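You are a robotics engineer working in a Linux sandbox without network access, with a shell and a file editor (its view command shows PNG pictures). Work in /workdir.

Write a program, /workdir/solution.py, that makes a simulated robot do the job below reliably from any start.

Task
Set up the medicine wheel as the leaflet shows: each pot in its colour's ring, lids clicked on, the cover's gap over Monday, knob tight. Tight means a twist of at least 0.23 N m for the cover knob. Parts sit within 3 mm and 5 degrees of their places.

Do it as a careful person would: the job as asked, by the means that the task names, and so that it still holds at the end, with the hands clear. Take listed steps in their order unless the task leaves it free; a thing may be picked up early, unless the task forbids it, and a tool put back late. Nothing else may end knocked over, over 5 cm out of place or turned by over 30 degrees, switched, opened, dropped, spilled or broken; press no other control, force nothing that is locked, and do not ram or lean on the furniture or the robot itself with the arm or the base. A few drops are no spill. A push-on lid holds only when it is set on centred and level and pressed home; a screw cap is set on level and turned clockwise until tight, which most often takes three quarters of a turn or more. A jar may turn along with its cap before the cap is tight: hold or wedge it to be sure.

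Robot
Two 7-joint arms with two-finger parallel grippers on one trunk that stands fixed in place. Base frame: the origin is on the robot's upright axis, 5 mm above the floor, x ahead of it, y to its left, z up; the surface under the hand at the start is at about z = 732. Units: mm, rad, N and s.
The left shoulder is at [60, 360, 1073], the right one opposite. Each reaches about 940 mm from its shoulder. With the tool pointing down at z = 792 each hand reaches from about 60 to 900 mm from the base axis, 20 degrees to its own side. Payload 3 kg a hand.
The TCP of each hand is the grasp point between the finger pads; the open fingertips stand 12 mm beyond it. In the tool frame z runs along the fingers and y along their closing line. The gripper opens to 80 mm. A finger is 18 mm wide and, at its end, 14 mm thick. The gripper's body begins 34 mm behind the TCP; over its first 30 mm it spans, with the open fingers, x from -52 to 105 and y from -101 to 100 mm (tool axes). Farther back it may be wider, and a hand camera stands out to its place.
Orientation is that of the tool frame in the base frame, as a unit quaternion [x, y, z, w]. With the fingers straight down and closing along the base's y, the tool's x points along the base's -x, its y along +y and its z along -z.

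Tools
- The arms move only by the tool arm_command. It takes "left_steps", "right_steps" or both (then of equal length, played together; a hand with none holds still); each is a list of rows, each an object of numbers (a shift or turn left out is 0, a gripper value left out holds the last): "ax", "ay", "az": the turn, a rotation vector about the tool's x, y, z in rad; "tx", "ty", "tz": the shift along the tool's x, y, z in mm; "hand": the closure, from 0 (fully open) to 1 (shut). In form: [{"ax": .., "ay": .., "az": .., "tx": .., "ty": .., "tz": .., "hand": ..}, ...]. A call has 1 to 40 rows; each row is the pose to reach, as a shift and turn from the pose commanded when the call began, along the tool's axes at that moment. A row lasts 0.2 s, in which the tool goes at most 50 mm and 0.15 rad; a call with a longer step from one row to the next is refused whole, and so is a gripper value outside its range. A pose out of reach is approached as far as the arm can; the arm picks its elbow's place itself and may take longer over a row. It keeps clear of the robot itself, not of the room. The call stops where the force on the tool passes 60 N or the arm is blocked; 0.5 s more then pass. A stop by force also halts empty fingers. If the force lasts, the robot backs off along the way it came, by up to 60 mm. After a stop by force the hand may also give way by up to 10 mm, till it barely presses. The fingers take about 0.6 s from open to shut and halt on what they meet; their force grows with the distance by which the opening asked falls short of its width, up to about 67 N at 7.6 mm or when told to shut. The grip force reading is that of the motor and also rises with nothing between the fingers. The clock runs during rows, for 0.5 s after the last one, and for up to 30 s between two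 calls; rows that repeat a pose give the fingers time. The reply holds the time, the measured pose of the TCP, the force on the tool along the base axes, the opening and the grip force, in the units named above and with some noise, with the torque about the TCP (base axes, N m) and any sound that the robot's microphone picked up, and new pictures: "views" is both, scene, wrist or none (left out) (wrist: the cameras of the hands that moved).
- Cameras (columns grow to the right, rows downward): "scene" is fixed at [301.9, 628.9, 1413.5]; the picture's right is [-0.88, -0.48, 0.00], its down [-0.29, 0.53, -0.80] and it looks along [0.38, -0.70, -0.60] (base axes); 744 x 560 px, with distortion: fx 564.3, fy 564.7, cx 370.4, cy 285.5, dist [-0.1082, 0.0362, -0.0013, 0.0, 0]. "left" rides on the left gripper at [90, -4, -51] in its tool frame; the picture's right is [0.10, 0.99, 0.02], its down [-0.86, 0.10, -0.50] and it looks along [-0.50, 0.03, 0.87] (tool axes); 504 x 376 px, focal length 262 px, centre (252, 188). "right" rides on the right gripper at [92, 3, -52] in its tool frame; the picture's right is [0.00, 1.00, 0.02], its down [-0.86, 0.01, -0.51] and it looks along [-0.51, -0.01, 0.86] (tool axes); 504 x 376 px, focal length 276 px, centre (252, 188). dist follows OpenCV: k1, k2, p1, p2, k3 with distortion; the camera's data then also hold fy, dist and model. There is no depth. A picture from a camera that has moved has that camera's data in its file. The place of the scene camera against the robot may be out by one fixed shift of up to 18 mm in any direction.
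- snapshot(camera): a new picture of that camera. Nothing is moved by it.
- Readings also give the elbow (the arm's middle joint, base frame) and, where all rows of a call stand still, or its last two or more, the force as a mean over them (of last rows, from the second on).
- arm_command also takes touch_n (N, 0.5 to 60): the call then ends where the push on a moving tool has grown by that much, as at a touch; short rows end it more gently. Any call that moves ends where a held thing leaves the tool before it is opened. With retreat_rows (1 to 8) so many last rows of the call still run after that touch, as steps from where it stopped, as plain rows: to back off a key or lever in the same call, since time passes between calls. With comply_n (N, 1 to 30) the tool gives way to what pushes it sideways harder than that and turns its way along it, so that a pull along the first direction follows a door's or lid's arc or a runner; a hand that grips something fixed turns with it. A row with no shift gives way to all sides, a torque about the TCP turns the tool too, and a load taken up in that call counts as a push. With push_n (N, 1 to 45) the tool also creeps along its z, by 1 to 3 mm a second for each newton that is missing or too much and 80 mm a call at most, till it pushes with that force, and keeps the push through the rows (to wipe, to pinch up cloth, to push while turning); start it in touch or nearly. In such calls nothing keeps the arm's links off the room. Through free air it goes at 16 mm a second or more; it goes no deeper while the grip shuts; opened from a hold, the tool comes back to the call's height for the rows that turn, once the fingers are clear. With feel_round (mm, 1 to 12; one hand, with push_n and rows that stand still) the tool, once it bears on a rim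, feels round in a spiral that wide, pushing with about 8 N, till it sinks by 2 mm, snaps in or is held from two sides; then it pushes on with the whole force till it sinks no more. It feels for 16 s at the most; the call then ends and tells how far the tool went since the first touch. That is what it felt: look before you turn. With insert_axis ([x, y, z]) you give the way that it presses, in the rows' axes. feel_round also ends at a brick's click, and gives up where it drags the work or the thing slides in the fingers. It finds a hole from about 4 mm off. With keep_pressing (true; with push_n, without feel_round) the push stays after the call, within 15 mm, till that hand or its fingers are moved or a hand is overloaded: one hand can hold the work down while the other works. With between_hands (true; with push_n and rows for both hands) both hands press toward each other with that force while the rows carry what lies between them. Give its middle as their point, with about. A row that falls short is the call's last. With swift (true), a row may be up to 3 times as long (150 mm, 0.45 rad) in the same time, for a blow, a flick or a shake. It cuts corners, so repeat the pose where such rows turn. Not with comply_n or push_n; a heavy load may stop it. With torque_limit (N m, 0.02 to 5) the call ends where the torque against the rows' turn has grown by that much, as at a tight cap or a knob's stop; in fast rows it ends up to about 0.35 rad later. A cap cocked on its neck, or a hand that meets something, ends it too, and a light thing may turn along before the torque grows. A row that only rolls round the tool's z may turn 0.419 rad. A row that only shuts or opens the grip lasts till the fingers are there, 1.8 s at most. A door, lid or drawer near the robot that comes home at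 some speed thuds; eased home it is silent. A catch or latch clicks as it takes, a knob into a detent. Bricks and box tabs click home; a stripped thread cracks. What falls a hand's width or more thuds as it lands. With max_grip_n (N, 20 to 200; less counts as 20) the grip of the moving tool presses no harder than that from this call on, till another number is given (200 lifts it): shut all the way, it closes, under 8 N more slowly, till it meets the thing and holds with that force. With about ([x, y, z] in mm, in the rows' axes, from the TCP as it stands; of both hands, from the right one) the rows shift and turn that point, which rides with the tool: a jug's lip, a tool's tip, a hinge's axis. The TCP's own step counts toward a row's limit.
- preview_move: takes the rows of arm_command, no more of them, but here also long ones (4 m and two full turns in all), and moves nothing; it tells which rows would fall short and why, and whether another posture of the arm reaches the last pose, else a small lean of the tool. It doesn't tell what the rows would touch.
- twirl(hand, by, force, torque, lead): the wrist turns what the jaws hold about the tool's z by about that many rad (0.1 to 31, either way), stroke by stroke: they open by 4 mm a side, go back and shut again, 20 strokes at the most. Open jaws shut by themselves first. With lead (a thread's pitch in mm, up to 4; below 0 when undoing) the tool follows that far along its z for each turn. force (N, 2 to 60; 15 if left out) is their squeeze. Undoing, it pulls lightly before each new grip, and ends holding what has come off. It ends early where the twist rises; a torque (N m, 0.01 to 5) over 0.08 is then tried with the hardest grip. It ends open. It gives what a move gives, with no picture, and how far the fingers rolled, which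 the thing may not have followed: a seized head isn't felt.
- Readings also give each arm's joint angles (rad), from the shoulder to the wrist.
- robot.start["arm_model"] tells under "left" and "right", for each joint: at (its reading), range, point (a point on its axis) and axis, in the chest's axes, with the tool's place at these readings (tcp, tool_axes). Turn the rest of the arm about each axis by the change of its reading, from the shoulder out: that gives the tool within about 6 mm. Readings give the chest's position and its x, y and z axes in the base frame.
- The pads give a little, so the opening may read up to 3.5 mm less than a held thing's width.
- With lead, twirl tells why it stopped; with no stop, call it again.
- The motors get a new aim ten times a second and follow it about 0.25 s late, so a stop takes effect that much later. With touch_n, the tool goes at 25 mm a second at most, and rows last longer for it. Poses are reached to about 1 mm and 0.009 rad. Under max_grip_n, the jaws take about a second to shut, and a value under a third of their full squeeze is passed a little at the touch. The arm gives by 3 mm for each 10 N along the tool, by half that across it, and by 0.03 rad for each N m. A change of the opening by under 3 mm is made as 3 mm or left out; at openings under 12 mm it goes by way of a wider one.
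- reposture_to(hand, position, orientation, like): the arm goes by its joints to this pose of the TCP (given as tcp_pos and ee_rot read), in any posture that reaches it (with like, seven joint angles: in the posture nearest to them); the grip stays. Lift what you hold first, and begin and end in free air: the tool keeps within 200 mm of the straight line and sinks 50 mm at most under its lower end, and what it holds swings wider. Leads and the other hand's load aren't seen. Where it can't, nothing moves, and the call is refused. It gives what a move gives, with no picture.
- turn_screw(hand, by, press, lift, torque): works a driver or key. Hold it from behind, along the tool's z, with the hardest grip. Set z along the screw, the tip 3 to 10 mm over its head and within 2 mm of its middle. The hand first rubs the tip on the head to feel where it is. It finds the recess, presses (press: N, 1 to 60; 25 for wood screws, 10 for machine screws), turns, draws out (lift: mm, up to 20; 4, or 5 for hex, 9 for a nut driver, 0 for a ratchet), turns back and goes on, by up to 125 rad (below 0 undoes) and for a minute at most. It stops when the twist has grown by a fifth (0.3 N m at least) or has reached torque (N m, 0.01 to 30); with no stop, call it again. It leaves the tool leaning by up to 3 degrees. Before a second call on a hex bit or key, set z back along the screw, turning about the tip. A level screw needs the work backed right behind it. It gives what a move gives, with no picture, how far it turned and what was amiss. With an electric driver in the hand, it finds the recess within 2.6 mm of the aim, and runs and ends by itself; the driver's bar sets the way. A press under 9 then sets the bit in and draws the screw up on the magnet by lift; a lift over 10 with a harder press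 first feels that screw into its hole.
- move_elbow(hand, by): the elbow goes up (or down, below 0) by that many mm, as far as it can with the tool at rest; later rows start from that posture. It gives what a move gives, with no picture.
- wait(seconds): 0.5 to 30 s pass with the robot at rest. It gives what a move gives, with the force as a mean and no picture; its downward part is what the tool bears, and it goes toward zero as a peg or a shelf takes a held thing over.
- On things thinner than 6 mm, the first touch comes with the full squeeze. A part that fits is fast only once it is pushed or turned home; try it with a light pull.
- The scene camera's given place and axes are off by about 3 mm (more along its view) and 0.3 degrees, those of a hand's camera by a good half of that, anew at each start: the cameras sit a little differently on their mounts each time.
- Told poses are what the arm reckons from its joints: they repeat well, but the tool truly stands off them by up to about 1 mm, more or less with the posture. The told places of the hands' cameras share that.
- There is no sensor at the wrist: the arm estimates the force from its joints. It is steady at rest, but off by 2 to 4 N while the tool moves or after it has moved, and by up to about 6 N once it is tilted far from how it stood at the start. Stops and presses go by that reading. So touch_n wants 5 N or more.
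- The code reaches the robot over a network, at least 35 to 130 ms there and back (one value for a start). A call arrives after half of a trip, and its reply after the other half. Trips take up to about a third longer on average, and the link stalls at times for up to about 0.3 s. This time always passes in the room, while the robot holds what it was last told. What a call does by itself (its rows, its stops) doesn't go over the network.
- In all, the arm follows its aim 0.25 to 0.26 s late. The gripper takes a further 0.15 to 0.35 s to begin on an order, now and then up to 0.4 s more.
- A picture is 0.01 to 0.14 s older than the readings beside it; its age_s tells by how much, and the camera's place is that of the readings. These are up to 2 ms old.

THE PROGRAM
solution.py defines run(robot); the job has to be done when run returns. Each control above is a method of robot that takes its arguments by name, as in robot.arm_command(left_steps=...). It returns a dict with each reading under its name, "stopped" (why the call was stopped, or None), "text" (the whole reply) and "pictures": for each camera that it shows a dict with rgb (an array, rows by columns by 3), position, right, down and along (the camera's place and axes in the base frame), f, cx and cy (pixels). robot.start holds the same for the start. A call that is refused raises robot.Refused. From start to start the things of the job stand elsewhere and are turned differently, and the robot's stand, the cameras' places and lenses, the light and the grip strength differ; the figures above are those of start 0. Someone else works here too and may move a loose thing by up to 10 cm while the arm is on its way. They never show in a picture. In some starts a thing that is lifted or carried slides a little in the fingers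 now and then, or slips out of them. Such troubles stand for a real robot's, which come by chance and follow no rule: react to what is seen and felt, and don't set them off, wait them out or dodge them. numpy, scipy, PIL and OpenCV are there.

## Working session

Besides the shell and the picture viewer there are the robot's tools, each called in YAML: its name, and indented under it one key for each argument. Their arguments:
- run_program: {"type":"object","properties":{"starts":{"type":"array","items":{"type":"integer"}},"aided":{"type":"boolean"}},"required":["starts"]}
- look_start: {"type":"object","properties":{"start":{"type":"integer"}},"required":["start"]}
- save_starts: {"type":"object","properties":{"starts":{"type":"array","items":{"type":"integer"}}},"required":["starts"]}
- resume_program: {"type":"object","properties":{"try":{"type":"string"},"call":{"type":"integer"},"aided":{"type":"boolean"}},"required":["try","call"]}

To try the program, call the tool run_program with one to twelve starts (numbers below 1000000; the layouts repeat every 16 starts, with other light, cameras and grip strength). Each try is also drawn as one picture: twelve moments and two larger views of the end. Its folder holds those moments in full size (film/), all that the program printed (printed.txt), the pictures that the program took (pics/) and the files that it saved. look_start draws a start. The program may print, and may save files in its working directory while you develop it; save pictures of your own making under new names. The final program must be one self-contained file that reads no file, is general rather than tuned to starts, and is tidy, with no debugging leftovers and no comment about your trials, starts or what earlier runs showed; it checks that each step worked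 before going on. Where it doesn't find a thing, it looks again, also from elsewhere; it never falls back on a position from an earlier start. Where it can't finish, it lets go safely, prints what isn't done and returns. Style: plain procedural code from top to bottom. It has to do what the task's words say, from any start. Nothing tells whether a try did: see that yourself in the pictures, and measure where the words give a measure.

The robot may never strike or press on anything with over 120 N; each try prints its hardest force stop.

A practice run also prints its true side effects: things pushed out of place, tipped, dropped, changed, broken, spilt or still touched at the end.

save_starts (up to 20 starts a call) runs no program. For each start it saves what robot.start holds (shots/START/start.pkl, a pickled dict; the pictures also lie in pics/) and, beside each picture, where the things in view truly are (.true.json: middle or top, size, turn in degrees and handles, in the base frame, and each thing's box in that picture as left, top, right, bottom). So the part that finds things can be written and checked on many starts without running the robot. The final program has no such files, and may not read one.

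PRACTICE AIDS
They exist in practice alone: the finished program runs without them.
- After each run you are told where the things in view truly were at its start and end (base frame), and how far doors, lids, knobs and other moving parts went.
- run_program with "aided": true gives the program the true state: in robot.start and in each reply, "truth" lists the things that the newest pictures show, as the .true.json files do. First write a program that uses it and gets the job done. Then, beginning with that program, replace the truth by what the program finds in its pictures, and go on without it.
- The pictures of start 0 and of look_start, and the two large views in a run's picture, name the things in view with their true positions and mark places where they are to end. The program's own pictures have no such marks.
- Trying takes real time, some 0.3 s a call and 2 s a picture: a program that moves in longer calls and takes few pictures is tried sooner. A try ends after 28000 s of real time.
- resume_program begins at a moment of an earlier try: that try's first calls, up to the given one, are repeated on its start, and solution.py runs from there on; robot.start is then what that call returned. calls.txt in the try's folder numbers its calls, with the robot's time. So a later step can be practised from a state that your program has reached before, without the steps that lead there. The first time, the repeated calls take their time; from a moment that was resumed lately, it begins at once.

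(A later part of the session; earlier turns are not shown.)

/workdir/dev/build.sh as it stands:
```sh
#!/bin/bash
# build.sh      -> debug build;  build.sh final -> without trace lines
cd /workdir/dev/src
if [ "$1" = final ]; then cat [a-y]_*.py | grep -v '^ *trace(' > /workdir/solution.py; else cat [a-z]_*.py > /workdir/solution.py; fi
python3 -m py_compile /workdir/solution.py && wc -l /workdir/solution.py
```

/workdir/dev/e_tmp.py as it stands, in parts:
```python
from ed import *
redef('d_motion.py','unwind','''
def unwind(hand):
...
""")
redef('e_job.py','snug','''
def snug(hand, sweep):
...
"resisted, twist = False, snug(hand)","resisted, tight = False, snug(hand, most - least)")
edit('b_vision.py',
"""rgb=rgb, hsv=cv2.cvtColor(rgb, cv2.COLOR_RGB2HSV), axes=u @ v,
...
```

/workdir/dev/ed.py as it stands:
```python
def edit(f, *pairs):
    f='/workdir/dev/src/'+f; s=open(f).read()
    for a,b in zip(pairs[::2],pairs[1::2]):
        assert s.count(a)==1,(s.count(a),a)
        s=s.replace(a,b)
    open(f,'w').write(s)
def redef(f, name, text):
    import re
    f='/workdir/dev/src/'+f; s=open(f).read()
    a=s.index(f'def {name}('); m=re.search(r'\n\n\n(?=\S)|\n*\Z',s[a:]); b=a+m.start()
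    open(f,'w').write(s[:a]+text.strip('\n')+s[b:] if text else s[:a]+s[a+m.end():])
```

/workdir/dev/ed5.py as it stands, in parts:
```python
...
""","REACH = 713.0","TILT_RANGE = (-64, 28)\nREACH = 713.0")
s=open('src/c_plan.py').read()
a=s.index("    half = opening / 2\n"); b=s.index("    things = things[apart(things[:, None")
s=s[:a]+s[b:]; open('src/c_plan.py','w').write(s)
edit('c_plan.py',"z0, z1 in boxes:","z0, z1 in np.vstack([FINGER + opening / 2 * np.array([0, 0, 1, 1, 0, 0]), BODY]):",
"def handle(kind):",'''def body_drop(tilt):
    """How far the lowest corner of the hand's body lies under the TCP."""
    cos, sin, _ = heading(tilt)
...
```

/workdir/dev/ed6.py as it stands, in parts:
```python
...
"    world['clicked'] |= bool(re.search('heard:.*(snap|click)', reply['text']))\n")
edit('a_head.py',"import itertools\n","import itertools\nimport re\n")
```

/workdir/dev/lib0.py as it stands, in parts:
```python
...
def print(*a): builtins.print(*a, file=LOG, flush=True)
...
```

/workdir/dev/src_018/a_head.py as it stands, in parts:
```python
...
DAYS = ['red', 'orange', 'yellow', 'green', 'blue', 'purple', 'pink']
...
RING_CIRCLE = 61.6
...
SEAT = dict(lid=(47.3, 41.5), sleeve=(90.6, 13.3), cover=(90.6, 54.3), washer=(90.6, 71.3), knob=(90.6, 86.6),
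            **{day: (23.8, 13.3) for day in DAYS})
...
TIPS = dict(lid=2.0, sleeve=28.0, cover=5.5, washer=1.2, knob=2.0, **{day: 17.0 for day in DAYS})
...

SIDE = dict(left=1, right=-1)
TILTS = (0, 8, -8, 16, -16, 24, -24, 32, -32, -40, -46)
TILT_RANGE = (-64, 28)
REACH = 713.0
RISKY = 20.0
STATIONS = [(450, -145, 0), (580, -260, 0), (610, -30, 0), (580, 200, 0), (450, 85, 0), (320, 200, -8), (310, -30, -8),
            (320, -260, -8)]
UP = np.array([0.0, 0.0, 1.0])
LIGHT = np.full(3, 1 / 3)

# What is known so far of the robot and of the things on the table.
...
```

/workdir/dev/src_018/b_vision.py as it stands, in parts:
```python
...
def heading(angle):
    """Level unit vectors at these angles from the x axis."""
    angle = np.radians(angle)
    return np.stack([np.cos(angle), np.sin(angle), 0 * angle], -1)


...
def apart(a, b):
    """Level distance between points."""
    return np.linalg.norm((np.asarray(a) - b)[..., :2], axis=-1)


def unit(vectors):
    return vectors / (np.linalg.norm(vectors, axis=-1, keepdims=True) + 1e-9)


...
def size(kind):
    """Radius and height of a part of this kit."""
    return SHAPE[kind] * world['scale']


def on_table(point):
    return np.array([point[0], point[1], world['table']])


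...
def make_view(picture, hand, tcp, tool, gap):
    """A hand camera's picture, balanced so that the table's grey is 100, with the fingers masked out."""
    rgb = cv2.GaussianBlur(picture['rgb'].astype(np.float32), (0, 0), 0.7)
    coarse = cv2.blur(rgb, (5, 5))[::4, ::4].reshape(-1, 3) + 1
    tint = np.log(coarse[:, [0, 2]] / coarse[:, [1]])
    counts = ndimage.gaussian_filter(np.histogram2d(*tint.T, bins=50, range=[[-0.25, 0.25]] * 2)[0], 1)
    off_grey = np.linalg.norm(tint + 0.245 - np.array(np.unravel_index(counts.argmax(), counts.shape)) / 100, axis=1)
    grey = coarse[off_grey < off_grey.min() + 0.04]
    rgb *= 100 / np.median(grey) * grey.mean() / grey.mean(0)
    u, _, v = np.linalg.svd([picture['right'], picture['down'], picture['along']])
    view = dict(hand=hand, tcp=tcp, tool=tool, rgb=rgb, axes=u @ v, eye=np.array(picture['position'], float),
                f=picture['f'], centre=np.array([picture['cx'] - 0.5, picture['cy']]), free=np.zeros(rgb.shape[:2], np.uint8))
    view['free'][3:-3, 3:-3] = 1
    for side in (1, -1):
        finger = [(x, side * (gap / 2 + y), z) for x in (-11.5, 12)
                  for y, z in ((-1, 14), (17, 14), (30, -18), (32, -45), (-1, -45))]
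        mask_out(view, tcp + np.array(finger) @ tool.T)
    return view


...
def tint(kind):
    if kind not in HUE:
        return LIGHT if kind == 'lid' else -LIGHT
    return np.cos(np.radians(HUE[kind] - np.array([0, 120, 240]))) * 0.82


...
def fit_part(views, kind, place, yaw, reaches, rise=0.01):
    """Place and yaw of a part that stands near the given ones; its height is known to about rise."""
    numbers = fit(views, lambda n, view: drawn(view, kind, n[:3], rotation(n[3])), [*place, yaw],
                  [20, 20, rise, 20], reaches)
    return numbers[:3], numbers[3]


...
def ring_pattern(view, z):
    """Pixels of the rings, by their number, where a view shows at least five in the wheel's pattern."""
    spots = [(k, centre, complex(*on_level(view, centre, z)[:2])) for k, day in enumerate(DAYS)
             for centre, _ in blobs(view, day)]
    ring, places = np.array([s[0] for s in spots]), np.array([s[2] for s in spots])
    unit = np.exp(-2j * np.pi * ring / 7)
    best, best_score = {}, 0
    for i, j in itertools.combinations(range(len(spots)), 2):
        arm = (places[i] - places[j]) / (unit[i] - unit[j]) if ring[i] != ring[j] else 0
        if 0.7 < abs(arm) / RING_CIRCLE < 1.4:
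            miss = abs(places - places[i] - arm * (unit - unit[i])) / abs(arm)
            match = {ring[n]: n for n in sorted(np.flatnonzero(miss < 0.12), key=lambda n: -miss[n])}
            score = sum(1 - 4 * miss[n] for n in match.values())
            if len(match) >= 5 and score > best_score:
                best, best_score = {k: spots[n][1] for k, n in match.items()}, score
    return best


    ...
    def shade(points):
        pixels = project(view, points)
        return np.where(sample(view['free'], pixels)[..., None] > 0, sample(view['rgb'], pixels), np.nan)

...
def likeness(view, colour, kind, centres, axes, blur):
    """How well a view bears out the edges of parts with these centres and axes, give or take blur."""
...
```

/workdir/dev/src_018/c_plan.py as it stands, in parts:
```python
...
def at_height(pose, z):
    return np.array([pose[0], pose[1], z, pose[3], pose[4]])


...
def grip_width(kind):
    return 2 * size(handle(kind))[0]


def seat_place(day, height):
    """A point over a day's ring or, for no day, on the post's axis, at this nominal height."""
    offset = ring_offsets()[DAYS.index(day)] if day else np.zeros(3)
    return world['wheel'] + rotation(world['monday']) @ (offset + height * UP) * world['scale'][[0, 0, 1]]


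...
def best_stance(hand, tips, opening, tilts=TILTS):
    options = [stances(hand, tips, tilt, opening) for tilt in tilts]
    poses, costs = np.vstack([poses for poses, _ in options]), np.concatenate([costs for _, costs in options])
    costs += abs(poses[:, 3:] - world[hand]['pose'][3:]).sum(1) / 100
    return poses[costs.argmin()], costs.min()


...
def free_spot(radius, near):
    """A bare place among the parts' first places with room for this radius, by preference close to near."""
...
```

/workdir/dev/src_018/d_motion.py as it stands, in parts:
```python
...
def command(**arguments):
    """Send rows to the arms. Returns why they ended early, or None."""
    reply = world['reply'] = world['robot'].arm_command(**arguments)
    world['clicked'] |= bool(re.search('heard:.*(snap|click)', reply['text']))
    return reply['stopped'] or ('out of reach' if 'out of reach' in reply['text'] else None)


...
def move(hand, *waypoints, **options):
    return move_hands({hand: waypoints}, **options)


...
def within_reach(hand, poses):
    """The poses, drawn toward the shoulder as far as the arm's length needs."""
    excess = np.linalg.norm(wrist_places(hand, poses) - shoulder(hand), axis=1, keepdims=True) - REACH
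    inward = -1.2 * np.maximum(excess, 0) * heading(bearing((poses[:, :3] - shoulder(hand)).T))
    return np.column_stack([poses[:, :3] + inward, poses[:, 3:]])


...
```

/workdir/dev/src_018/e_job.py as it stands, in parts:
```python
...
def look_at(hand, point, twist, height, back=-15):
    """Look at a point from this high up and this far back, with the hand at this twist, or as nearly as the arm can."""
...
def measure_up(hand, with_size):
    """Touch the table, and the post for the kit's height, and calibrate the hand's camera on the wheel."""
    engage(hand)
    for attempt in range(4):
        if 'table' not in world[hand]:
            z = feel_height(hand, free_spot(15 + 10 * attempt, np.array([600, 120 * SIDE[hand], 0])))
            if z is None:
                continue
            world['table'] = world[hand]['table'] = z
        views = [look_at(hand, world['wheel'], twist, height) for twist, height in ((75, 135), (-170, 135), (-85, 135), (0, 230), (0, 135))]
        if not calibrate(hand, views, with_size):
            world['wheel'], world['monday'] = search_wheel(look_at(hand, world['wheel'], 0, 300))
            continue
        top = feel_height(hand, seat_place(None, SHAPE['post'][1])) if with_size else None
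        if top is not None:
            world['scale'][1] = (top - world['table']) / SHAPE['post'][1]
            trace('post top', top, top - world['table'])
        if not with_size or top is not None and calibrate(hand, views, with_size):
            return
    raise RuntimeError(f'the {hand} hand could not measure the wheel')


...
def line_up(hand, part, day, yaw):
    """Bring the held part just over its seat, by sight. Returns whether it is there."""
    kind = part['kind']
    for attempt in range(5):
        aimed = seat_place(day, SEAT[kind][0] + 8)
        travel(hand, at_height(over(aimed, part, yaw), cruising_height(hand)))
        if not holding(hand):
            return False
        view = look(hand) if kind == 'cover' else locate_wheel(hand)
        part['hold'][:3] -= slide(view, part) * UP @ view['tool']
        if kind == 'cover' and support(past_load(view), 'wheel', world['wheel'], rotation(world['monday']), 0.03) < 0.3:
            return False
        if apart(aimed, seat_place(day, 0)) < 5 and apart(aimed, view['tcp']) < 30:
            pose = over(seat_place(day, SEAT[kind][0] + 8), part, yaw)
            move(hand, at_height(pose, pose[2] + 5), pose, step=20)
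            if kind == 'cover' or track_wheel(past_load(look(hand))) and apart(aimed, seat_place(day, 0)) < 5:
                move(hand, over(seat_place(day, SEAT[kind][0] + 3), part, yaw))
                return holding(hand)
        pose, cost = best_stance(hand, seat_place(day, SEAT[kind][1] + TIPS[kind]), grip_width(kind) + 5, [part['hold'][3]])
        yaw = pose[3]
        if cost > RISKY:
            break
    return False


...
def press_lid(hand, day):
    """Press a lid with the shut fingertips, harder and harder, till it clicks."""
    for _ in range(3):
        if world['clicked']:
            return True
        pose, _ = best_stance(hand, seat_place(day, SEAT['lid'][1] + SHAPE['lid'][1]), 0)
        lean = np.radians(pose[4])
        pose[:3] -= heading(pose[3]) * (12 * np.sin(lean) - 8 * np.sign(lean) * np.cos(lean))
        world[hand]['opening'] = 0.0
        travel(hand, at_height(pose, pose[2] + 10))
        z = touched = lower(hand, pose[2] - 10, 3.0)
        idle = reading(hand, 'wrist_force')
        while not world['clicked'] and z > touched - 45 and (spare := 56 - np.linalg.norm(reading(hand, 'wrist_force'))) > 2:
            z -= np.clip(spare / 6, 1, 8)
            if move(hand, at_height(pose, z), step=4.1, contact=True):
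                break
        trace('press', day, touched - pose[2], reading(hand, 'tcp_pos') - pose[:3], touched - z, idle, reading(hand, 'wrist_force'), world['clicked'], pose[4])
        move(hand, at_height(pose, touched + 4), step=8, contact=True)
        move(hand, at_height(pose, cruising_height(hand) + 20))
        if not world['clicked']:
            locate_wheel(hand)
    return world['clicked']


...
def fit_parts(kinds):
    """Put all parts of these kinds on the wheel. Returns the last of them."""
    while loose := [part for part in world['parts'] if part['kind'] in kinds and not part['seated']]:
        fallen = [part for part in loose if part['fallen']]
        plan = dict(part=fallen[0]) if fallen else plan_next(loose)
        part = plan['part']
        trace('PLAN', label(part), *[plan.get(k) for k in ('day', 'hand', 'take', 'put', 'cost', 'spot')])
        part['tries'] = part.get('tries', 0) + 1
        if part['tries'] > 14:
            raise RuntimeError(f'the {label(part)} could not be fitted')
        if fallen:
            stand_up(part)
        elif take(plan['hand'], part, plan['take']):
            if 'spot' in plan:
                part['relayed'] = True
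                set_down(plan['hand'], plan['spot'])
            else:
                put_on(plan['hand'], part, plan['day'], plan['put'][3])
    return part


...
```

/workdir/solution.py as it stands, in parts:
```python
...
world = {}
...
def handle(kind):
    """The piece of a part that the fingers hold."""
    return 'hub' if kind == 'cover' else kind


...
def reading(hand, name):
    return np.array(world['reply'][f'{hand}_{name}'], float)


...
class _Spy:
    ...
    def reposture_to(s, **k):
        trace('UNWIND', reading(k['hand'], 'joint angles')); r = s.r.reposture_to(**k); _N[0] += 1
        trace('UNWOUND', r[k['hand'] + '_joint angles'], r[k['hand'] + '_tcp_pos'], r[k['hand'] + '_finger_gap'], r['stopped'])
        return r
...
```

```bash
cd /workdir/dev && python3 - <<'E'
from ed import *
edit('e_job.py', "part['tries'] > 14", "part['tries'] > 25",
     "        idle = reading(hand, 'wrist_force')\n", "",
     "touched - z, idle, reading", "touched - z, reading",
     """        views = [look_at(hand, world['wheel'], twist, height) for twist, height in ((75, 135), (-170, 135), (-85, 135), (0, 230), (0, 135))]
""", """        views = [look_at(hand, world['wheel'], twist, height)
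                 for twist, height in ((75, 135), (-170, 135), (-85, 135), (0, 230), (0, 135))]
""",
"""    for attempt in range(5):
        aimed""", """    for _ in range(5):
        aimed""")
edit('b_vision.py', """    unit = np.exp(-2j * np.pi * ring / 7)""", """    spoke = np.exp(-2j * np.pi * ring / 7)""",
     "(unit[i] - unit[j])", "(spoke[i] - spoke[j])", "arm * (unit - unit[i])", "arm * (spoke - spoke[i])",
"""                f=picture['f'], centre=np.array([picture['cx'] - 0.5, picture['cy']]), free=np.zeros(rgb.shape[:2], np.uint8))
""", """                f=picture['f'], centre=np.array([picture['cx'] - 0.5, picture['cy']]),
                free=np.zeros(rgb.shape[:2], np.uint8))
""",
"""    tint = np.log(coarse[:, [0, 2]] / coarse[:, [1]])
    counts = ndimage.gaussian_filter(np.histogram2d(*tint.T, bins=50, range=[[-0.25, 0.25]] * 2)[0], 1)
    off_grey = np.linalg.norm(tint + 0.245""", """    cast = np.log(coarse[:, [0, 2]] / coarse[:, [1]])
    counts = ndimage.gaussian_filter(np.histogram2d(*cast.T, bins=50, range=[[-0.25, 0.25]] * 2)[0], 1)
    off_grey = np.linalg.norm(cast + 0.245""")
E
./build.sh final; awk 'length>120 {print FILENAME": "FNR": "length}' /workdir/solution.py
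```

```text
1507 /workdir/solution.py
/workdir/solution.py: 36: 124
/workdir/solution.py: 347: 121
/workdir/solution.py: 369: 123
/workdir/solution.py: 499: 125
/workdir/solution.py: 526: 122
/workdir/solution.py: 653: 124
/workdir/solution.py: 733: 121
/workdir/solution.py: 841: 128
/workdir/solution.py: 910: 121
/workdir/solution.py: 913: 122
/workdir/solution.py: 988: 123
/workdir/solution.py: 1113: 123
/workdir/solution.py: 1207: 128
/workdir/solution.py: 1229: 126
/workdir/solution.py: 1255: 124
/workdir/solution.py: 1284: 122
/workdir/solution.py: 1301: 125
/workdir/solution.py: 1401: 121
```

```bash
cd /workdir && awk 'length>120 {print FNR": "$0; getline; print "     > "$0}' solution.py
```

```text
36: BODY = [(-19, 19, 0, 102, -60, -34), (-32, 32, 0, 104, -100, -60), (-53, -19, 0, 32, -100, -44), (32, 70, 0, 25, -100, -55),
     >         (70, 115, 0, 35, -90, -36), (-85, 85, 0, 55, -140, -100), (-62, 62, 0, 62, -270, -140)]
347:         if apart(view['eye'], pair[1][0]['eye']) > 100 and 0.75 < numbers[4] < 1.3 and len(agreeing) > max(len(best), 1):
     >             best, wheel = agreeing, least_squares(misses, numbers, args=[agreeing], loss='soft_l1').x
369:     match = sum(np.nansum(shade(place + world['scale'][0] * (RING_CIRCLE * heading(turns - k * 360 / 7)[:, None] + circle))
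     >                           @ tint(day), 1) for k, day in enumerate(DAYS))
499:         shares = np.sort([likeness(view, colour, kind, centres, axes, blur) for view, colour in zip(views, colours)], axis=0)
     >         lowest = centres[:, 2] - abs(axes[:, 2]) * height / 2 - apart(axes, 0) * radius
526:     """The axis, turned so that it points to the part's top. Pots are hollow at the top, lids and the knob at the foot."""
     >     (radius, height), votes = size(kind), 0.0
653:     rise = np.arccos(np.clip((span ** 2 + 393 ** 2 - 327 ** 2) / (786 * span), -1, 1)) - np.arcsin(out[:, 2:] / span) + 0.17
     >     back = np.sin(rise) * UP - np.cos(rise) * heading(bearing(out.T))
733:     """Choose how to take a fallen part: across, so that a tilt of the hand turns it toward upright, or else by its ends.
     > 
841:         command(**{f'{hand}_steps': [{axis: row[axis] * (k + 1) / count for axis in ('ax', 'ay', 'az')} for k in range(count)]})
     >         follow_reading(hand, 1)
910:     for start in within_reach(hand, np.array([at_height(arm['pose'], world['high']), plain, plain - [200, 0, 0, 0, 0]])):
     >         move(hand, start)
913:             world['reply'] = world['robot'].reposture_to(hand=hand, position=plain[:3].tolist(), orientation=[0, 1, 0, 0],
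     >                                                          like=[0, 0.3, 0, 1.6, 0, 1.2, 0])
988:         part['place'], part['yaw'] = fit_part(part['views'], part['kind'], on_table(part['place']), part['yaw'], (4, 3, 2))
     >     for kind in missing:
1113:     """Foot and axes of a held part. Its hold is its foot in the tool's frame and the hand's tilt that makes it upright."""
     >     hold = part['hold']
1207:     options = [(*best_stance(hand, free_spot(size(part['kind'])[0] + room, place) + lift * UP, part['width'] + 8, [tilt]), room)
     >                for place, room in ((near, 0), (near, 40), ([600, 250 * SIDE[hand], 0], 60), ([600, 0, 0], 80))]
1229:         part.update(hold=np.array([0, 0, 8 + np.hypot(*size(handle(part['kind'])) * [1, 0.5]), upright]), width=width, spin=0)
     >         world[hand]['load'] = part
1255:         pose, cost = best_stance(hand, seat_place(day, SEAT[kind][1] + TIPS[kind]), grip_width(kind) + 5, [part['hold'][3]])
     >         yaw = pose[3]
1284:     place, yaw = fit_part([view], kind, seat, world['monday'] + part['yaw'], (14, 9) * (kind == 'cover') + (6, 4, 2, 1.5))
     >     part['yaw'] = wrapped(yaw - world['monday'])
1301:         while not world['clicked'] and z > touched - 45 and (spare := 56 - np.linalg.norm(reading(hand, 'wrist_force'))) > 2:
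     >             z -= np.clip(spare / 6, 1, 8)
1401:     """Screw the knob down stroke by stroke till it is tight on the washer, and see that the cover has kept its place."""
     >     bottom = SEAT['washer'][1] + SHAPE['washer'][1]
```

```bash
cd /workdir/dev && python3 - <<'E'
from ed import *
edit('a_head.py', """BODY = [(-19, 19, 0, 102, -60, -34), (-32, 32, 0, 104, -100, -60), (-53, -19, 0, 32, -100, -44), (32, 70, 0, 25, -100, -55),
        (70, 115, 0, 35, -90, -36), (-85, 85, 0, 55, -140, -100), (-62, 62, 0, 62, -270, -140)]""",
"""BODY = [(-19, 19, 0, 102, -60, -34), (-32, 32, 0, 104, -100, -60), (-53, -19, 0, 32, -100, -44),
        (32, 70, 0, 25, -100, -55), (70, 115, 0, 35, -90, -36), (-85, 85, 0, 55, -140, -100),
        (-62, 62, 0, 62, -270, -140)]""",
"""SIDE = dict(left=1, right=-1)
TILTS = (0, 8, -8, 16, -16, 24, -24, 32, -32, -40, -46)
TILT_RANGE = (-64, 28)
REACH = 713.0
RISKY = 20.0
STATIONS""", """SIDE = dict(left=1, right=-1)
# The hand's tilts that are tried for a grip, and how far it can tilt at all close over the table.
TILTS = (0, 8, -8, 16, -16, 24, -24, 32, -32, -40, -46)
TILT_RANGE = (-64, 28)
# From shoulder to wrist.
REACH = 713.0
# The cost of a stance from which on the hand may brush something.
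RISKY = 20.0
# From where (x, y, tilt) the pair of hands surveys the table.
STATIONS""")
edit('b_vision.py', """        if apart(view['eye'], pair[1][0]['eye']) > 100 and 0.75 < numbers[4] < 1.3 and len(agreeing) > max(len(best), 1):
""", """        plausible = apart(view['eye'], pair[1][0]['eye']) > 100 and 0.75 < numbers[4] < 1.3
        if plausible and len(agreeing) > max(len(best), 1):
""",
"""    match = sum(np.nansum(shade(place + world['scale'][0] * (RING_CIRCLE * heading(turns - k * 360 / 7)[:, None] + circle))
                          @ tint(day), 1) for k, day in enumerate(DAYS))
""", """    rings = [place + world['scale'][0] * (RING_CIRCLE * heading(turns - k * 360 / 7)[:, None] + circle)
             for k in range(7)]
    match = sum(np.nansum(shade(ring) @ tint(day), 1) for ring, day in zip(rings, DAYS))
""",
"""        shares = np.sort([likeness(view, colour, kind, centres, axes, blur) for view, colour in zip(views, colours)], axis=0)
""", """        shares = np.sort([likeness(view, colour, kind, centres, axes, blur)
                          for view, colour in zip(views, colours)], axis=0)
""",
'"""The axis, turned so that it points to the part\'s top. Pots are hollow at the top, lids and the knob at the foot."""',
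'"""The axis, turned to point to the part\'s top. Pots are hollow at the top, lids and the knob at the foot."""')
edit('c_plan.py', """    rise = np.arccos(np.clip((span ** 2 + 393 ** 2 - 327 ** 2) / (786 * span), -1, 1)) - np.arcsin(out[:, 2:] / span) + 0.17
""", """    bend = np.arccos(np.clip((span ** 2 + 393 ** 2 - 327 ** 2) / (786 * span), -1, 1))
    rise = bend - np.arcsin(out[:, 2:] / span) + 0.17
""",
"Choose how to take a fallen part: across, so that a tilt of the hand turns it toward upright, or else by its ends.",
"Choose how to take a fallen part: across, so that a tilt of the hand rights it, or else by its ends.")
edit('d_motion.py', """        command(**{f'{hand}_steps': [{axis: row[axis] * (k + 1) / count for axis in ('ax', 'ay', 'az')} for k in range(count)]})
""", """        steps = [{axis: row[axis] * (k + 1) / count for axis in ('ax', 'ay', 'az')} for k in range(count)]
        command(**{f'{hand}_steps': steps})
""",
"""    for start in within_reach(hand, np.array([at_height(arm['pose'], world['high']), plain, plain - [200, 0, 0, 0, 0]])):
""", """    starts = np.array([at_height(arm['pose'], world['high']), plain, plain - [200, 0, 0, 0, 0]])
    for start in within_reach(hand, starts):
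""",
"""            world['reply'] = world['robot'].reposture_to(hand=hand, position=plain[:3].tolist(), orientation=[0, 1, 0, 0],
                                                         like=[0, 0.3, 0, 1.6, 0, 1.2, 0])
""", """            world['reply'] = world['robot'].reposture_to(hand=hand, position=plain[:3].tolist(),
                                                         orientation=[0, 1, 0, 0], like=[0, 0.3, 0, 1.6, 0, 1.2, 0])
""")
edit('e_job.py', """        part['place'], part['yaw'] = fit_part(part['views'], part['kind'], on_table(part['place']), part['yaw'], (4, 3, 2))
""", """        place, yaw = fit_part(part['views'], part['kind'], on_table(part['place']), part['yaw'], (4, 3, 2))
        part.update(place=place, yaw=yaw)
""",
"Foot and axes of a held part. Its hold is its foot in the tool's frame and the hand's tilt that makes it upright.",
"Foot and axes of a held part. Its hold is its foot in the tool's frame and the tilt that makes it upright.",
"""    options = [(*best_stance(hand, free_spot(size(part['kind'])[0] + room, place) + lift * UP, part['width'] + 8, [tilt]), room)
               for place, room in ((near, 0), (near, 40), ([600, 250 * SIDE[hand], 0], 60), ([600, 0, 0], 80))]
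""", """    options = []
    for place, room in ((near, 0), (near, 40), ([600, 250 * SIDE[hand], 0], 60), ([600, 0, 0], 80)):
        spot = free_spot(size(part['kind'])[0] + room, place)
        options.append((*best_stance(hand, spot + lift * UP, part['width'] + 8, [tilt]), room))
""",
"""        pose, cost = best_stance(hand, seat_place(day, SEAT[kind][1] + TIPS[kind]), grip_width(kind) + 5, [part['hold'][3]])
""", """        tips = seat_place(day, SEAT[kind][1] + TIPS[kind])
        pose, cost = best_stance(hand, tips, grip_width(kind) + 5, [part['hold'][3]])
""",
"""    place, yaw = fit_part([view], kind, seat, world['monday'] + part['yaw'], (14, 9) * (kind == 'cover') + (6, 4, 2, 1.5))
""", """    reaches = (14, 9, 6, 4, 2, 1.5) if kind == 'cover' else (6, 4, 2, 1.5)
    place, yaw = fit_part([view], kind, seat, world['monday'] + part['yaw'], reaches)
""",
"""        while not world['clicked'] and z > touched - 45 and (spare := 56 - np.linalg.norm(reading(hand, 'wrist_force'))) > 2:
            z -= np.clip(spare / 6, 1, 8)
            if move(hand, at_height(pose, z), step=4.1, contact=True):
                break
""", """        while not world['clicked'] and z > touched - 45:
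            spare = 56 - np.linalg.norm(reading(hand, 'wrist_force'))
            z -= np.clip(spare / 6, 1, 8)
            if spare <= 2 or move(hand, at_height(pose, z), step=4.1, contact=True):
                break
""")
E
./build.sh final; awk 'length>120 {print FILENAME": "FNR": "length}' /workdir/solution.py
cat > /workdir/dev/lint.py <<'E'
import ast,sys,builtins,symtable
src=open('/workdir/solution.py').read(); t=ast.parse(src)
top={n.name for n in t.body if isinstance(n,ast.FunctionDef)}
for n in t.body:
    if isinstance(n,ast.Assign): top|={x.id for x in n.targets}
    if isinstance(n,(ast.Import,ast.ImportFrom)): top|={(a.asname or a.name) for a in n.names}
loads={n.id for n in ast.walk(t) if isinstance(n,ast.Name) and isinstance(n.ctx,ast.Load)}
print('unused top',top-loads)
for f in t.body:
    if isinstance(f,ast.FunctionDef):
        st={n.id for n in ast.walk(f) if isinstance(n,ast.Name) and isinstance(n.ctx,ast.Store)}|{a.arg for a in ast.walk(f) if isinstance(a,ast.arg)}|{n.name for n in ast.walk(f) if isinstance(n,ast.FunctionDef) and n is not f}|{n.name for n in ast.walk(f) if isinstance(n,ast.ExceptHandler) and n.name}
        ld={n.id for n in ast.walk(f) if isinstance(n,ast.Name) and isinstance(n.ctx,ast.Load)}
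        if st-ld-{'_'}: print(f.name,'unused',st-ld-{'_'})
        if st&top: print(f.name,'shadows',st&top)
        u=ld-st-top-set(dir(builtins))
        if u: print(f.name,'undefined',u)
E
python3 /workdir/dev/lint.py; grep -n "truth\|open(\|pickle\|trace" /workdir/solution.py
```

```text
1524 /workdir/solution.py
/workdir/solution.py: 1243: 126
/workdir/solution.py: 1418: 121
unused top {'run'}
solid_points unused {'cost'}
```

```bash
cd /workdir/dev && python3 - <<'E'
from ed import *
edit('e_job.py', """        part.update(hold=np.array([0, 0, 8 + np.hypot(*size(handle(part['kind'])) * [1, 0.5]), upright]), width=width, spin=0)
""", """        overhang = 8 + np.hypot(*size(handle(part['kind'])) * [1, 0.5])
        part.update(hold=np.array([0, 0, overhang, upright]), width=width, spin=0)
""",
"Screw the knob down stroke by stroke till it is tight on the washer, and see that the cover has kept its place.",
"Screw the knob down stroke by stroke till it is tight on the washer, and see that the cover kept its place.")
E
./build.sh final; awk 'length>120 {print FILENAME": "FNR": "length}' /workdir/solution.py; python3 lint.py; cp -r src src_019
free -m; df -h /workdir | tail -1
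```

```text
1525 /workdir/solution.py
unused top {'run'}
solid_points unused {'cost'}
               total        used        free      shared  buff/cache   available
Mem:            3983         413        2862          13         963        3570
Swap:              0           0           0
/dev/vda        252G   12G   71G  14% /
```

run_program:
  starts: [208,209,210,211,212,213,214,215]
  aided: false

```text
start 208: the program ran to its end; ended at 1021 s after 649 calls; force stops 0; side effects: none; picture: runs/019_start208/film.png
truly, at the start (base frame, mm): medicine wheel base middle [716.0, -70.0, 776.0], turned -164.0 degrees; red pot middle [549.0, 131.0, 749.0], turned 94.0 degrees; orange pot middle [857.0, 265.0, 749.0], turned 15.0 degrees; yellow pot middle [757.0, 128.0, 749.0], turned 23.0 degrees; green pot middle [609.0, 289.0, 749.0], turned -124.0 degrees; blue pot middle [643.0, 160.0, 749.0], turned -118.0 degrees; purple pot middle [729.0, 191.0, 749.0], turned -26.0 degrees; pink pot middle [472.0, -113.0, 749.0], turned -123.0 degrees; centre sleeve middle [583.0, -23.0, 752.0], turned 19.0 degrees; slotted cover middle [737.0, -322.0, 741.0], turned 80.0 degrees; thick washer middle [462.0, -287.0, 736.0], turned -85.0 degrees; pot lid middle [553.0, -333.0, 738.0], turned 5.0 degrees; pot lid middle [857.0, -504.0, 738.0], turned 59.0 degrees; pot lid middle [624.0, -557.0, 738.0], turned -146.0 degrees; pot lid middle [559.0, -418.0, 738.0], turned -94.0 degrees; pot lid middle [580.0, -275.0, 738.0], turned 29.0 degrees
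truly, at the end (base frame, mm): medicine wheel base middle [720.0, -68.0, 776.0], turned -159.0 degrees; red pot middle [697.0, -7.0, 762.0], turned 94.0 degrees; orange pot middle [753.0, -11.0, 762.0], turned -28.0 degrees; blue pot middle [715.0, -134.0, 762.0], turned -118.0 degrees; purple pot middle [666.0, -105.0, 762.0], turned -22.0 degrees; pink pot middle [657.0, -48.0, 762.0], turned -119.0 degrees; centre sleeve middle [720.0, -68.0, 765.0], turned 29.0 degrees; slotted cover middle [722.0, -72.0, 794.0], turned -158.0 degrees; thick washer middle [720.0, -68.0, 806.0], turned -81.0 degrees; pot lid middle [657.0, -48.0, 777.0], turned 31.0 degrees; pot lid middle [715.0, -134.0, 777.0], turned 82.0 degrees; pot lid middle [697.0, -7.0, 777.0], turned -140.0 degrees; pot lid middle [753.0, -11.0, 777.0], turned 72.0 degrees; pot lid middle [666.0, -105.0, 777.0], turned 168.0 degrees; pot lid middle [768.0, -113.0, 777.0], turned 50.0 degrees; cover knob middle [720.0, -68.0, 818.0], turned 16.0 degrees

start 209: the program ran to its end; ended at 885 s after 563 calls; force stops 0; side effects: none; picture: runs/019_start209/film.png
truly, at the start (base frame, mm): medicine wheel base middle [625.0, 78.0, 749.0], turned 93.0 degrees; red pot middle [506.0, -40.0, 719.0], turned 89.0 degrees; orange pot middle [613.0, 358.0, 719.0], turned 150.0 degrees; yellow pot middle [435.0, 263.0, 719.0], turned -15.0 degrees; green pot middle [455.0, 309.0, 719.0], turned 56.0 degrees; blue pot middle [377.0, 229.0, 719.0], turned -11.0 degrees; purple pot middle [584.0, 267.0, 719.0], turned 130.0 degrees; pink pot middle [406.0, 122.0, 719.0], turned 24.0 degrees; centre sleeve middle [722.0, 263.0, 722.0], turned 5.0 degrees; slotted cover middle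 [789.0, -228.0, 710.0], turned 74.0 degrees; thick washer middle [397.0, -12.0, 705.0], turned -107.0 degrees; pot lid middle [474.0, 158.0, 707.0], turned -66.0 degrees; pot lid middle [703.0, 431.0, 707.0], turned 157.0 degrees; pot lid middle [625.0, -366.0, 707.0], turned -96.0 degrees; pot lid middle [420.0, -330.0, 707.0], turned 108.0 degrees; pot lid middle [508.0, -104.0, 707.0], turned 175.0 degrees
truly, at the end (base frame, mm): medicine wheel base middle [625.0, 78.0, 749.0], turned 93.0 degrees; red pot middle [680.0, 81.0, 733.0], turned 67.0 degrees; orange pot middle [661.0, 38.0, 733.0], turned 129.0 degrees; yellow pot middle [616.0, 25.0, 733.0], turned -33.0 degrees; green pot middle [578.0, 52.0, 733.0], turned 2.0 degrees; blue pot middle [575.0, 99.0, 733.0], turned -12.0 degrees; purple pot middle [611.0, 131.0, 733.0], turned 129.0 degrees; pink pot middle [658.0, 123.0, 733.0], turned 24.0 degrees; centre sleeve middle [626.0, 79.0, 736.0], turned -2.0 degrees; slotted cover middle [622.0, 79.0, 767.0], turned 92.0 degrees; pot lid middle [680.0, 81.0, 749.0], turned -59.0 degrees; pot lid middle [575.0, 99.0, 749.0], turned 52.0 degrees; pot lid middle [616.0, 25.0, 749.0], turned -97.0 degrees; pot lid middle [658.0, 123.0, 749.0], turned 107.0 degrees; pot lid middle [578.0, 52.0, 749.0], turned 173.0 degrees; pot lid middle [661.0, 38.0, 749.0], turned 154.0 degrees

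start 210: the program ran to its end; ended at 1301 s after 889 calls; force stops 0; side effects: none; picture: runs/019_start210/film.png
truly, at the start (base frame, mm): medicine wheel base middle [708.0, -114.0, 857.0], turned -110.0 degrees; red pot middle [856.0, 89.0, 828.0], turned -66.0 degrees; orange pot middle [766.0, 210.0, 828.0], turned -126.0 degrees; yellow pot middle [838.0, 205.0, 828.0], turned -90.0 degrees; green pot middle [484.0, 169.0, 828.0], turned -84.0 degrees; blue pot middle [510.0, 229.0, 828.0], turned -145.0 degrees; purple pot middle [752.0, 114.0, 828.0], turned 71.0 degrees; pink pot middle [655.0, 118.0, 828.0], turned -12.0 degrees; centre sleeve middle [458.0, 106.0, 831.0], turned 42.0 degrees; slotted cover middle [834.0, -382.0, 819.0], turned -3.0 degrees; thick washer middle [659.0, -387.0, 814.0], turned 78.0 degrees; pot lid middle [515.0, -24.0, 816.0], turned 73.0 degrees; pot lid middle [394.0, -253.0, 816.0], turned 82.0 degrees; pot lid middle [550.0, -509.0, 816.0], turned -156.0 degrees; pot lid middle [533.0, -347.0, 816.0], turned -23.0 degrees; pot lid middle [546.0, -265.0, 816.0], turned -175.0 degrees
truly, at the end (base frame, mm): medicine wheel base middle [706.0, -111.0, 857.0], turned -20.0 degrees; red pot middle [685.0, -168.0, 842.0], turned -18.0 degrees; orange pot middle [648.0, -130.0, 842.0], turned -40.0 degrees; yellow pot middle [655.0, -77.0, 842.0], turned 33.0 degrees; green pot middle [700.0, -49.0, 842.0], turned -59.0 degrees; blue pot middle [750.0, -67.0, 842.0], turned -52.0 degrees; purple pot middle [767.0, -118.0, 842.0], turned 143.0 degrees; pink pot middle [738.0, -163.0, 842.0], turned 77.0 degrees; centre sleeve middle [706.0, -111.0, 845.0], turned 132.0 degrees; slotted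 cover middle [707.0, -107.0, 876.0], turned -21.0 degrees; thick washer middle [706.0, -111.0, 888.0], turned 166.0 degrees; pot lid middle [750.0, -67.0, 858.0], turned 175.0 degrees; pot lid middle [767.0, -118.0, 858.0], turned 172.0 degrees; pot lid middle [700.0, -49.0, 858.0], turned -68.0 degrees; pot lid middle [655.0, -77.0, 858.0], turned 69.0 degrees; pot lid middle [648.0, -130.0, 858.0], turned -87.0 degrees

start 211: the program ran to its end; ended at 883 s after 576 calls; force stops 0; side effects: none; picture: runs/019_start211/film.png
truly, at the start (base frame, mm): medicine wheel base middle [551.0, -21.0, 810.0], turned -163.0 degrees; red pot middle [540.0, 276.0, 781.0], turned -143.0 degrees; orange pot middle [627.0, 147.0, 781.0], turned -32.0 degrees; yellow pot middle [815.0, -151.0, 781.0], turned -41.0 degrees; green pot middle [658.0, 329.0, 781.0], turned 119.0 degrees; blue pot middle [797.0, -38.0, 781.0], turned -102.0 degrees; purple pot middle [717.0, -26.0, 781.0], turned -5.0 degrees; pink pot middle [689.0, 172.0, 781.0], turned 67.0 degrees; centre sleeve middle [735.0, 195.0, 785.0], turned 89.0 degrees; slotted cover middle [776.0, -345.0, 773.0], turned -84.0 degrees; thick washer middle [586.0, -342.0, 768.0], turned -94.0 degrees; pot lid middle [522.0, -237.0, 770.0], turned 171.0 degrees; pot lid middle [845.0, -243.0, 770.0], turned 50.0 degrees; pot lid middle [748.0, -131.0, 770.0], turned 23.0 degrees; pot lid middle [604.0, -265.0, 770.0], turned 158.0 degrees; pot lid middle [809.0, 103.0, 770.0], turned -142.0 degrees
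truly, at the end (base frame, mm): medicine wheel base middle [552.0, -21.0, 810.0], turned -162.0 degrees; red pot middle [533.0, 37.0, 795.0], turned -144.0 degrees; orange pot middle [586.0, 30.0, 795.0], turned -31.0 degrees; green pot middle [594.0, -66.0, 795.0], turned 118.0 degrees; blue pot middle [543.0, -81.0, 795.0], turned -123.0 degrees; purple pot middle [499.0, -52.0, 795.0], turned -1.0 degrees; pink pot middle [495.0, 1.0, 795.0], turned 67.0 degrees; centre sleeve middle [552.0, -21.0, 798.0], turned 88.0 degrees; slotted cover middle [553.0, -25.0, 827.0], turned -162.0 degrees; thick washer middle [552.0, -21.0, 840.0], turned -94.0 degrees; pot lid middle [543.0, -81.0, 810.0], turned 170.0 degrees; pot lid middle [586.0, 30.0, 810.0], turned -170.0 degrees; pot lid middle [533.0, 37.0, 810.0], turned 23.0 degrees; pot lid middle [495.0, 1.0, 810.0], turned 178.0 degrees; pot lid middle [499.0, -52.0, 810.0], turned 78.0 degrees; pot lid middle [594.0, -66.0, 810.0], turned -24.0 degrees

start 212: the program ran to its end; ended at 862 s after 547 calls; force stops 0; side effects: none; picture: runs/019_start212/film.png
truly, at the start (base frame, mm): medicine wheel base middle [440.0, -24.0, 829.0], turned -172.0 degrees; red pot middle [721.0, 105.0, 798.0], turned -40.0 degrees; orange pot middle [720.0, 219.0, 798.0], turned 26.0 degrees; yellow pot middle [529.0, 316.0, 798.0], turned 38.0 degrees; green pot middle [623.0, 35.0, 798.0], turned 62.0 degrees; blue pot middle [502.0, 182.0, 798.0], turned -24.0 degrees; purple pot middle [676.0, 260.0, 798.0], turned -157.0 degrees; pink pot middle [746.0, 278.0, 798.0], turned 36.0 degrees; centre sleeve middle [716.0, 410.0, 802.0], turned 109.0 degrees; slotted cover middle [862.0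, -356.0, 789.0], turned 126.0 degrees; thick washer middle [700.0, -330.0, 784.0], turned -75.0 degrees; pot lid middle [798.0, 42.0, 786.0], turned -27.0 degrees; pot lid middle [532.0, -348.0, 786.0], turned 94.0 degrees; pot lid middle [724.0, -59.0, 786.0], turned 30.0 degrees; pot lid middle [638.0, 219.0, 786.0], turned -72.0 degrees; pot lid middle [660.0, -374.0, 786.0], turned -83.0 degrees
truly, at the end (base frame, mm): medicine wheel base middle [442.0, -23.0, 829.0], turned -174.0 degrees; red pot middle [435.0, 40.0, 813.0], turned -40.0 degrees; orange pot middle [487.0, 21.0, 813.0], turned 45.0 degrees; yellow pot middle [504.0, -30.0, 813.0], turned 34.0 degrees; green pot middle [474.0, -76.0, 813.0], turned 93.0 degrees; blue pot middle [420.0, -82.0, 813.0], turned -24.0 degrees; purple pot middle [383.0, -43.0, 813.0], turned 135.0 degrees; pink pot middle [389.0, 11.0, 813.0], turned 12.0 degrees; centre sleeve middle [442.0, -23.0, 816.0], turned 101.0 degrees; slotted cover middle [442.0, -26.0, 848.0], turned -175.0 degrees; thick washer middle [442.0, -22.0, 861.0], turned -79.0 degrees; pot lid middle [389.0, 11.0, 829.0], turned -118.0 degrees; pot lid middle [420.0, -82.0, 829.0], turned 71.0 degrees; pot lid middle [435.0, 40.0, 829.0], turned 27.0 degrees; pot lid middle [474.0, -76.0, 829.0], turned -73.0 degrees; pot lid middle [383.0, -43.0, 829.0], turned -87.0 degrees

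start 213: the program ran to its end; ended at 853 s after 557 calls; force stops 0; side effects: none; picture: runs/019_start213/film.png
truly, at the start (base frame, mm): medicine wheel base middle [752.0, 50.0, 785.0], turned -93.0 degrees; red pot middle [859.0, 431.0, 757.0], turned -129.0 degrees; orange pot middle [890.0, 333.0, 757.0], turned 148.0 degrees; yellow pot middle [538.0, 135.0, 757.0], turned 58.0 degrees; green pot middle [901.0, 234.0, 757.0], turned -120.0 degrees; blue pot middle [635.0, 334.0, 757.0], turned 38.0 degrees; purple pot middle [744.0, 198.0, 757.0], turned 21.0 degrees; pink pot middle [782.0, 335.0, 757.0], turned -4.0 degrees; centre sleeve middle [581.0, 80.0, 760.0], turned -108.0 degrees; slotted cover middle [875.0, -257.0, 749.0], turned -107.0 degrees; thick washer middle [685.0, -424.0, 744.0], turned 86.0 degrees; pot lid middle [434.0, -284.0, 746.0], turned -63.0 degrees; pot lid middle [500.0, -220.0, 746.0], turned 71.0 degrees; pot lid middle [819.0, 231.0, 746.0], turned 77.0 degrees; pot lid middle [540.0, -315.0, 746.0], turned -33.0 degrees; pot lid middle [535.0, 17.0, 746.0], turned -95.0 degrees
truly, at the end (base frame, mm): medicine wheel base middle [730.0, 18.0, 785.0], turned -93.0 degrees; orange pot middle [693.0, 68.0, 770.0], turned 166.0 degrees; yellow pot middle [747.0, 78.0, 770.0], turned 43.0 degrees; green pot middle [787.0, 42.0, 770.0], turned 173.0 degrees; blue pot middle [784.0, -11.0, 770.0], turned 87.0 degrees; purple pot middle [741.0, -44.0, 770.0], turned 6.0 degrees; pink pot middle [688.0, -29.0, 770.0], turned -3.0 degrees; centre sleeve middle [730.0, 18.0, 774.0], turned -107.0 degrees; slotted cover middle [734.0, 18.0, 803.0], turned -91.0 degrees; pot lid middle [667.0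, 21.0, 786.0], turned -61.0 degrees; pot lid middle [747.0, 78.0, 786.0], turned 72.0 degrees; pot lid middle [688.0, -29.0, 786.0], turned 78.0 degrees; pot lid middle [741.0, -44.0, 786.0], turned -31.0 degrees; pot lid middle [694.0, 68.0, 787.0], turned -93.0 degrees; pot lid middle [787.0, 42.0, 786.0], turned 108.0 degrees; pot lid middle [784.0, -11.0, 786.0], turned -123.0 degrees

start 214: the program ran to its end; ended at 870 s after 548 calls; force stops 0; side effects: none; picture: runs/019_start214/film.png
truly, at the start (base frame, mm): medicine wheel base middle [656.0, 17.0, 800.0], turned -80.0 degrees; red pot middle [766.0, 322.0, 773.0], turned -17.0 degrees; orange pot middle [715.0, 204.0, 773.0], turned -164.0 degrees; yellow pot middle [632.0, 246.0, 773.0], turned -46.0 degrees; green pot middle [796.0, 261.0, 773.0], turned 38.0 degrees; blue pot middle [692.0, 386.0, 773.0], turned -88.0 degrees; purple pot middle [444.0, 26.0, 773.0], turned 153.0 degrees; pink pot middle [465.0, 79.0, 773.0], turned 49.0 degrees; centre sleeve middle [480.0, 205.0, 776.0], turned 30.0 degrees; slotted cover middle [866.0, -233.0, 765.0], turned -80.0 degrees; thick washer middle [624.0, -141.0, 760.0], turned -89.0 degrees; pot lid middle [613.0, -279.0, 762.0], turned -2.0 degrees; pot lid middle [469.0, -116.0, 762.0], turned 28.0 degrees; pot lid middle [716.0, -149.0, 762.0], turned -96.0 degrees; pot lid middle [460.0, -273.0, 762.0], turned -8.0 degrees; pot lid middle [797.0, -59.0, 762.0], turned 87.0 degrees
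truly, at the end (base frame, mm): medicine wheel base middle [656.0, 16.0, 800.0], turned -79.0 degrees; red pot middle [601.0, 6.0, 786.0], turned -10.0 degrees; orange pot middle [613.0, 54.0, 786.0], turned -161.0 degrees; yellow pot middle [659.0, 73.0, 786.0], turned -41.0 degrees; green pot middle [702.0, 50.0, 786.0], turned 56.0 degrees; purple pot middle [680.0, -36.0, 786.0], turned 152.0 degrees; pink pot middle [630.0, -34.0, 786.0], turned 31.0 degrees; centre sleeve middle [657.0, 16.0, 789.0], turned 28.0 degrees; slotted cover middle [660.0, 17.0, 816.0], turned -79.0 degrees; thick washer middle [656.0, 16.0, 828.0], turned -92.0 degrees; pot lid middle [630.0, -34.0, 800.0], turned -4.0 degrees; pot lid middle [601.0, 6.0, 800.0], turned 148.0 degrees; pot lid middle [613.0, 54.0, 800.0], turned 25.0 degrees; pot lid middle [659.0, 73.0, 800.0], turned 134.0 degrees; cover knob middle [656.0, 16.0, 841.0], turned 2.0 degrees

start 215: the program ran to its end; ended at 890 s after 572 calls; force stops 0; side effects: none; picture: runs/019_start215/film.png
truly, at the start (base frame, mm): medicine wheel base middle [601.0, -138.0, 697.0], turned 57.0 degrees; red pot middle [541.0, 118.0, 671.0], turned -100.0 degrees; orange pot middle [806.0, -47.0, 671.0], turned -72.0 degrees; yellow pot middle [547.0, 35.0, 671.0], turned -17.0 degrees; green pot middle [809.0, -114.0, 671.0], turned -95.0 degrees; blue pot middle [729.0, 265.0, 671.0], turned -90.0 degrees; purple pot middle [769.0, 184.0, 671.0], turned 117.0 degrees; pink pot middle [720.0, 88.0, 671.0], turned -92.0 degrees; centre sleeve middle [560.0, 230.0, 674.0], turned 115.0 degrees; slotted cover middle [885.0, -416.0, 663.0], turned -105.0 degrees; thick washer middle [570.0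, -483.0, 659.0], turned 130.0 degrees; pot lid middle [489.0, -303.0, 661.0], turned 88.0 degrees; pot lid middle [418.0, -501.0, 661.0], turned 39.0 degrees; pot lid middle [480.0, -428.0, 661.0], turned -22.0 degrees; pot lid middle [807.0, 127.0, 661.0], turned 174.0 degrees; pot lid middle [620.0, -523.0, 661.0], turned -115.0 degrees
truly, at the end (base frame, mm): medicine wheel base middle [599.0, -138.0, 697.0], turned 58.0 degrees; red pot middle [648.0, -169.0, 684.0], turned -102.0 degrees; orange pot middle [607.0, -195.0, 684.0], turned -52.0 degrees; yellow pot middle [559.0, -179.0, 684.0], turned -16.0 degrees; green pot middle [542.0, -132.0, 684.0], turned -40.0 degrees; blue pot middle [569.0, -89.0, 684.0], turned -93.0 degrees; purple pot middle [618.0, -83.0, 684.0], turned 118.0 degrees; pink pot middle [654.0, -119.0, 684.0], turned -100.0 degrees; centre sleeve middle [600.0, -137.0, 687.0], turned 115.0 degrees; slotted cover middle [596.0, -135.0, 713.0], turned 58.0 degrees; pot lid middle [542.0, -132.0, 698.0], turned 93.0 degrees; pot lid middle [654.0, -119.0, 698.0], turned -9.0 degrees; pot lid middle [569.0, -89.0, 699.0], turned -18.0 degrees; pot lid middle [648.0, -169.0, 698.0], turned 106.0 degrees; pot lid middle [607.0, -195.0, 698.0], turned -116.0 degrees; pot lid middle [559.0, -179.0, 698.0], turned 76.0 degrees
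```

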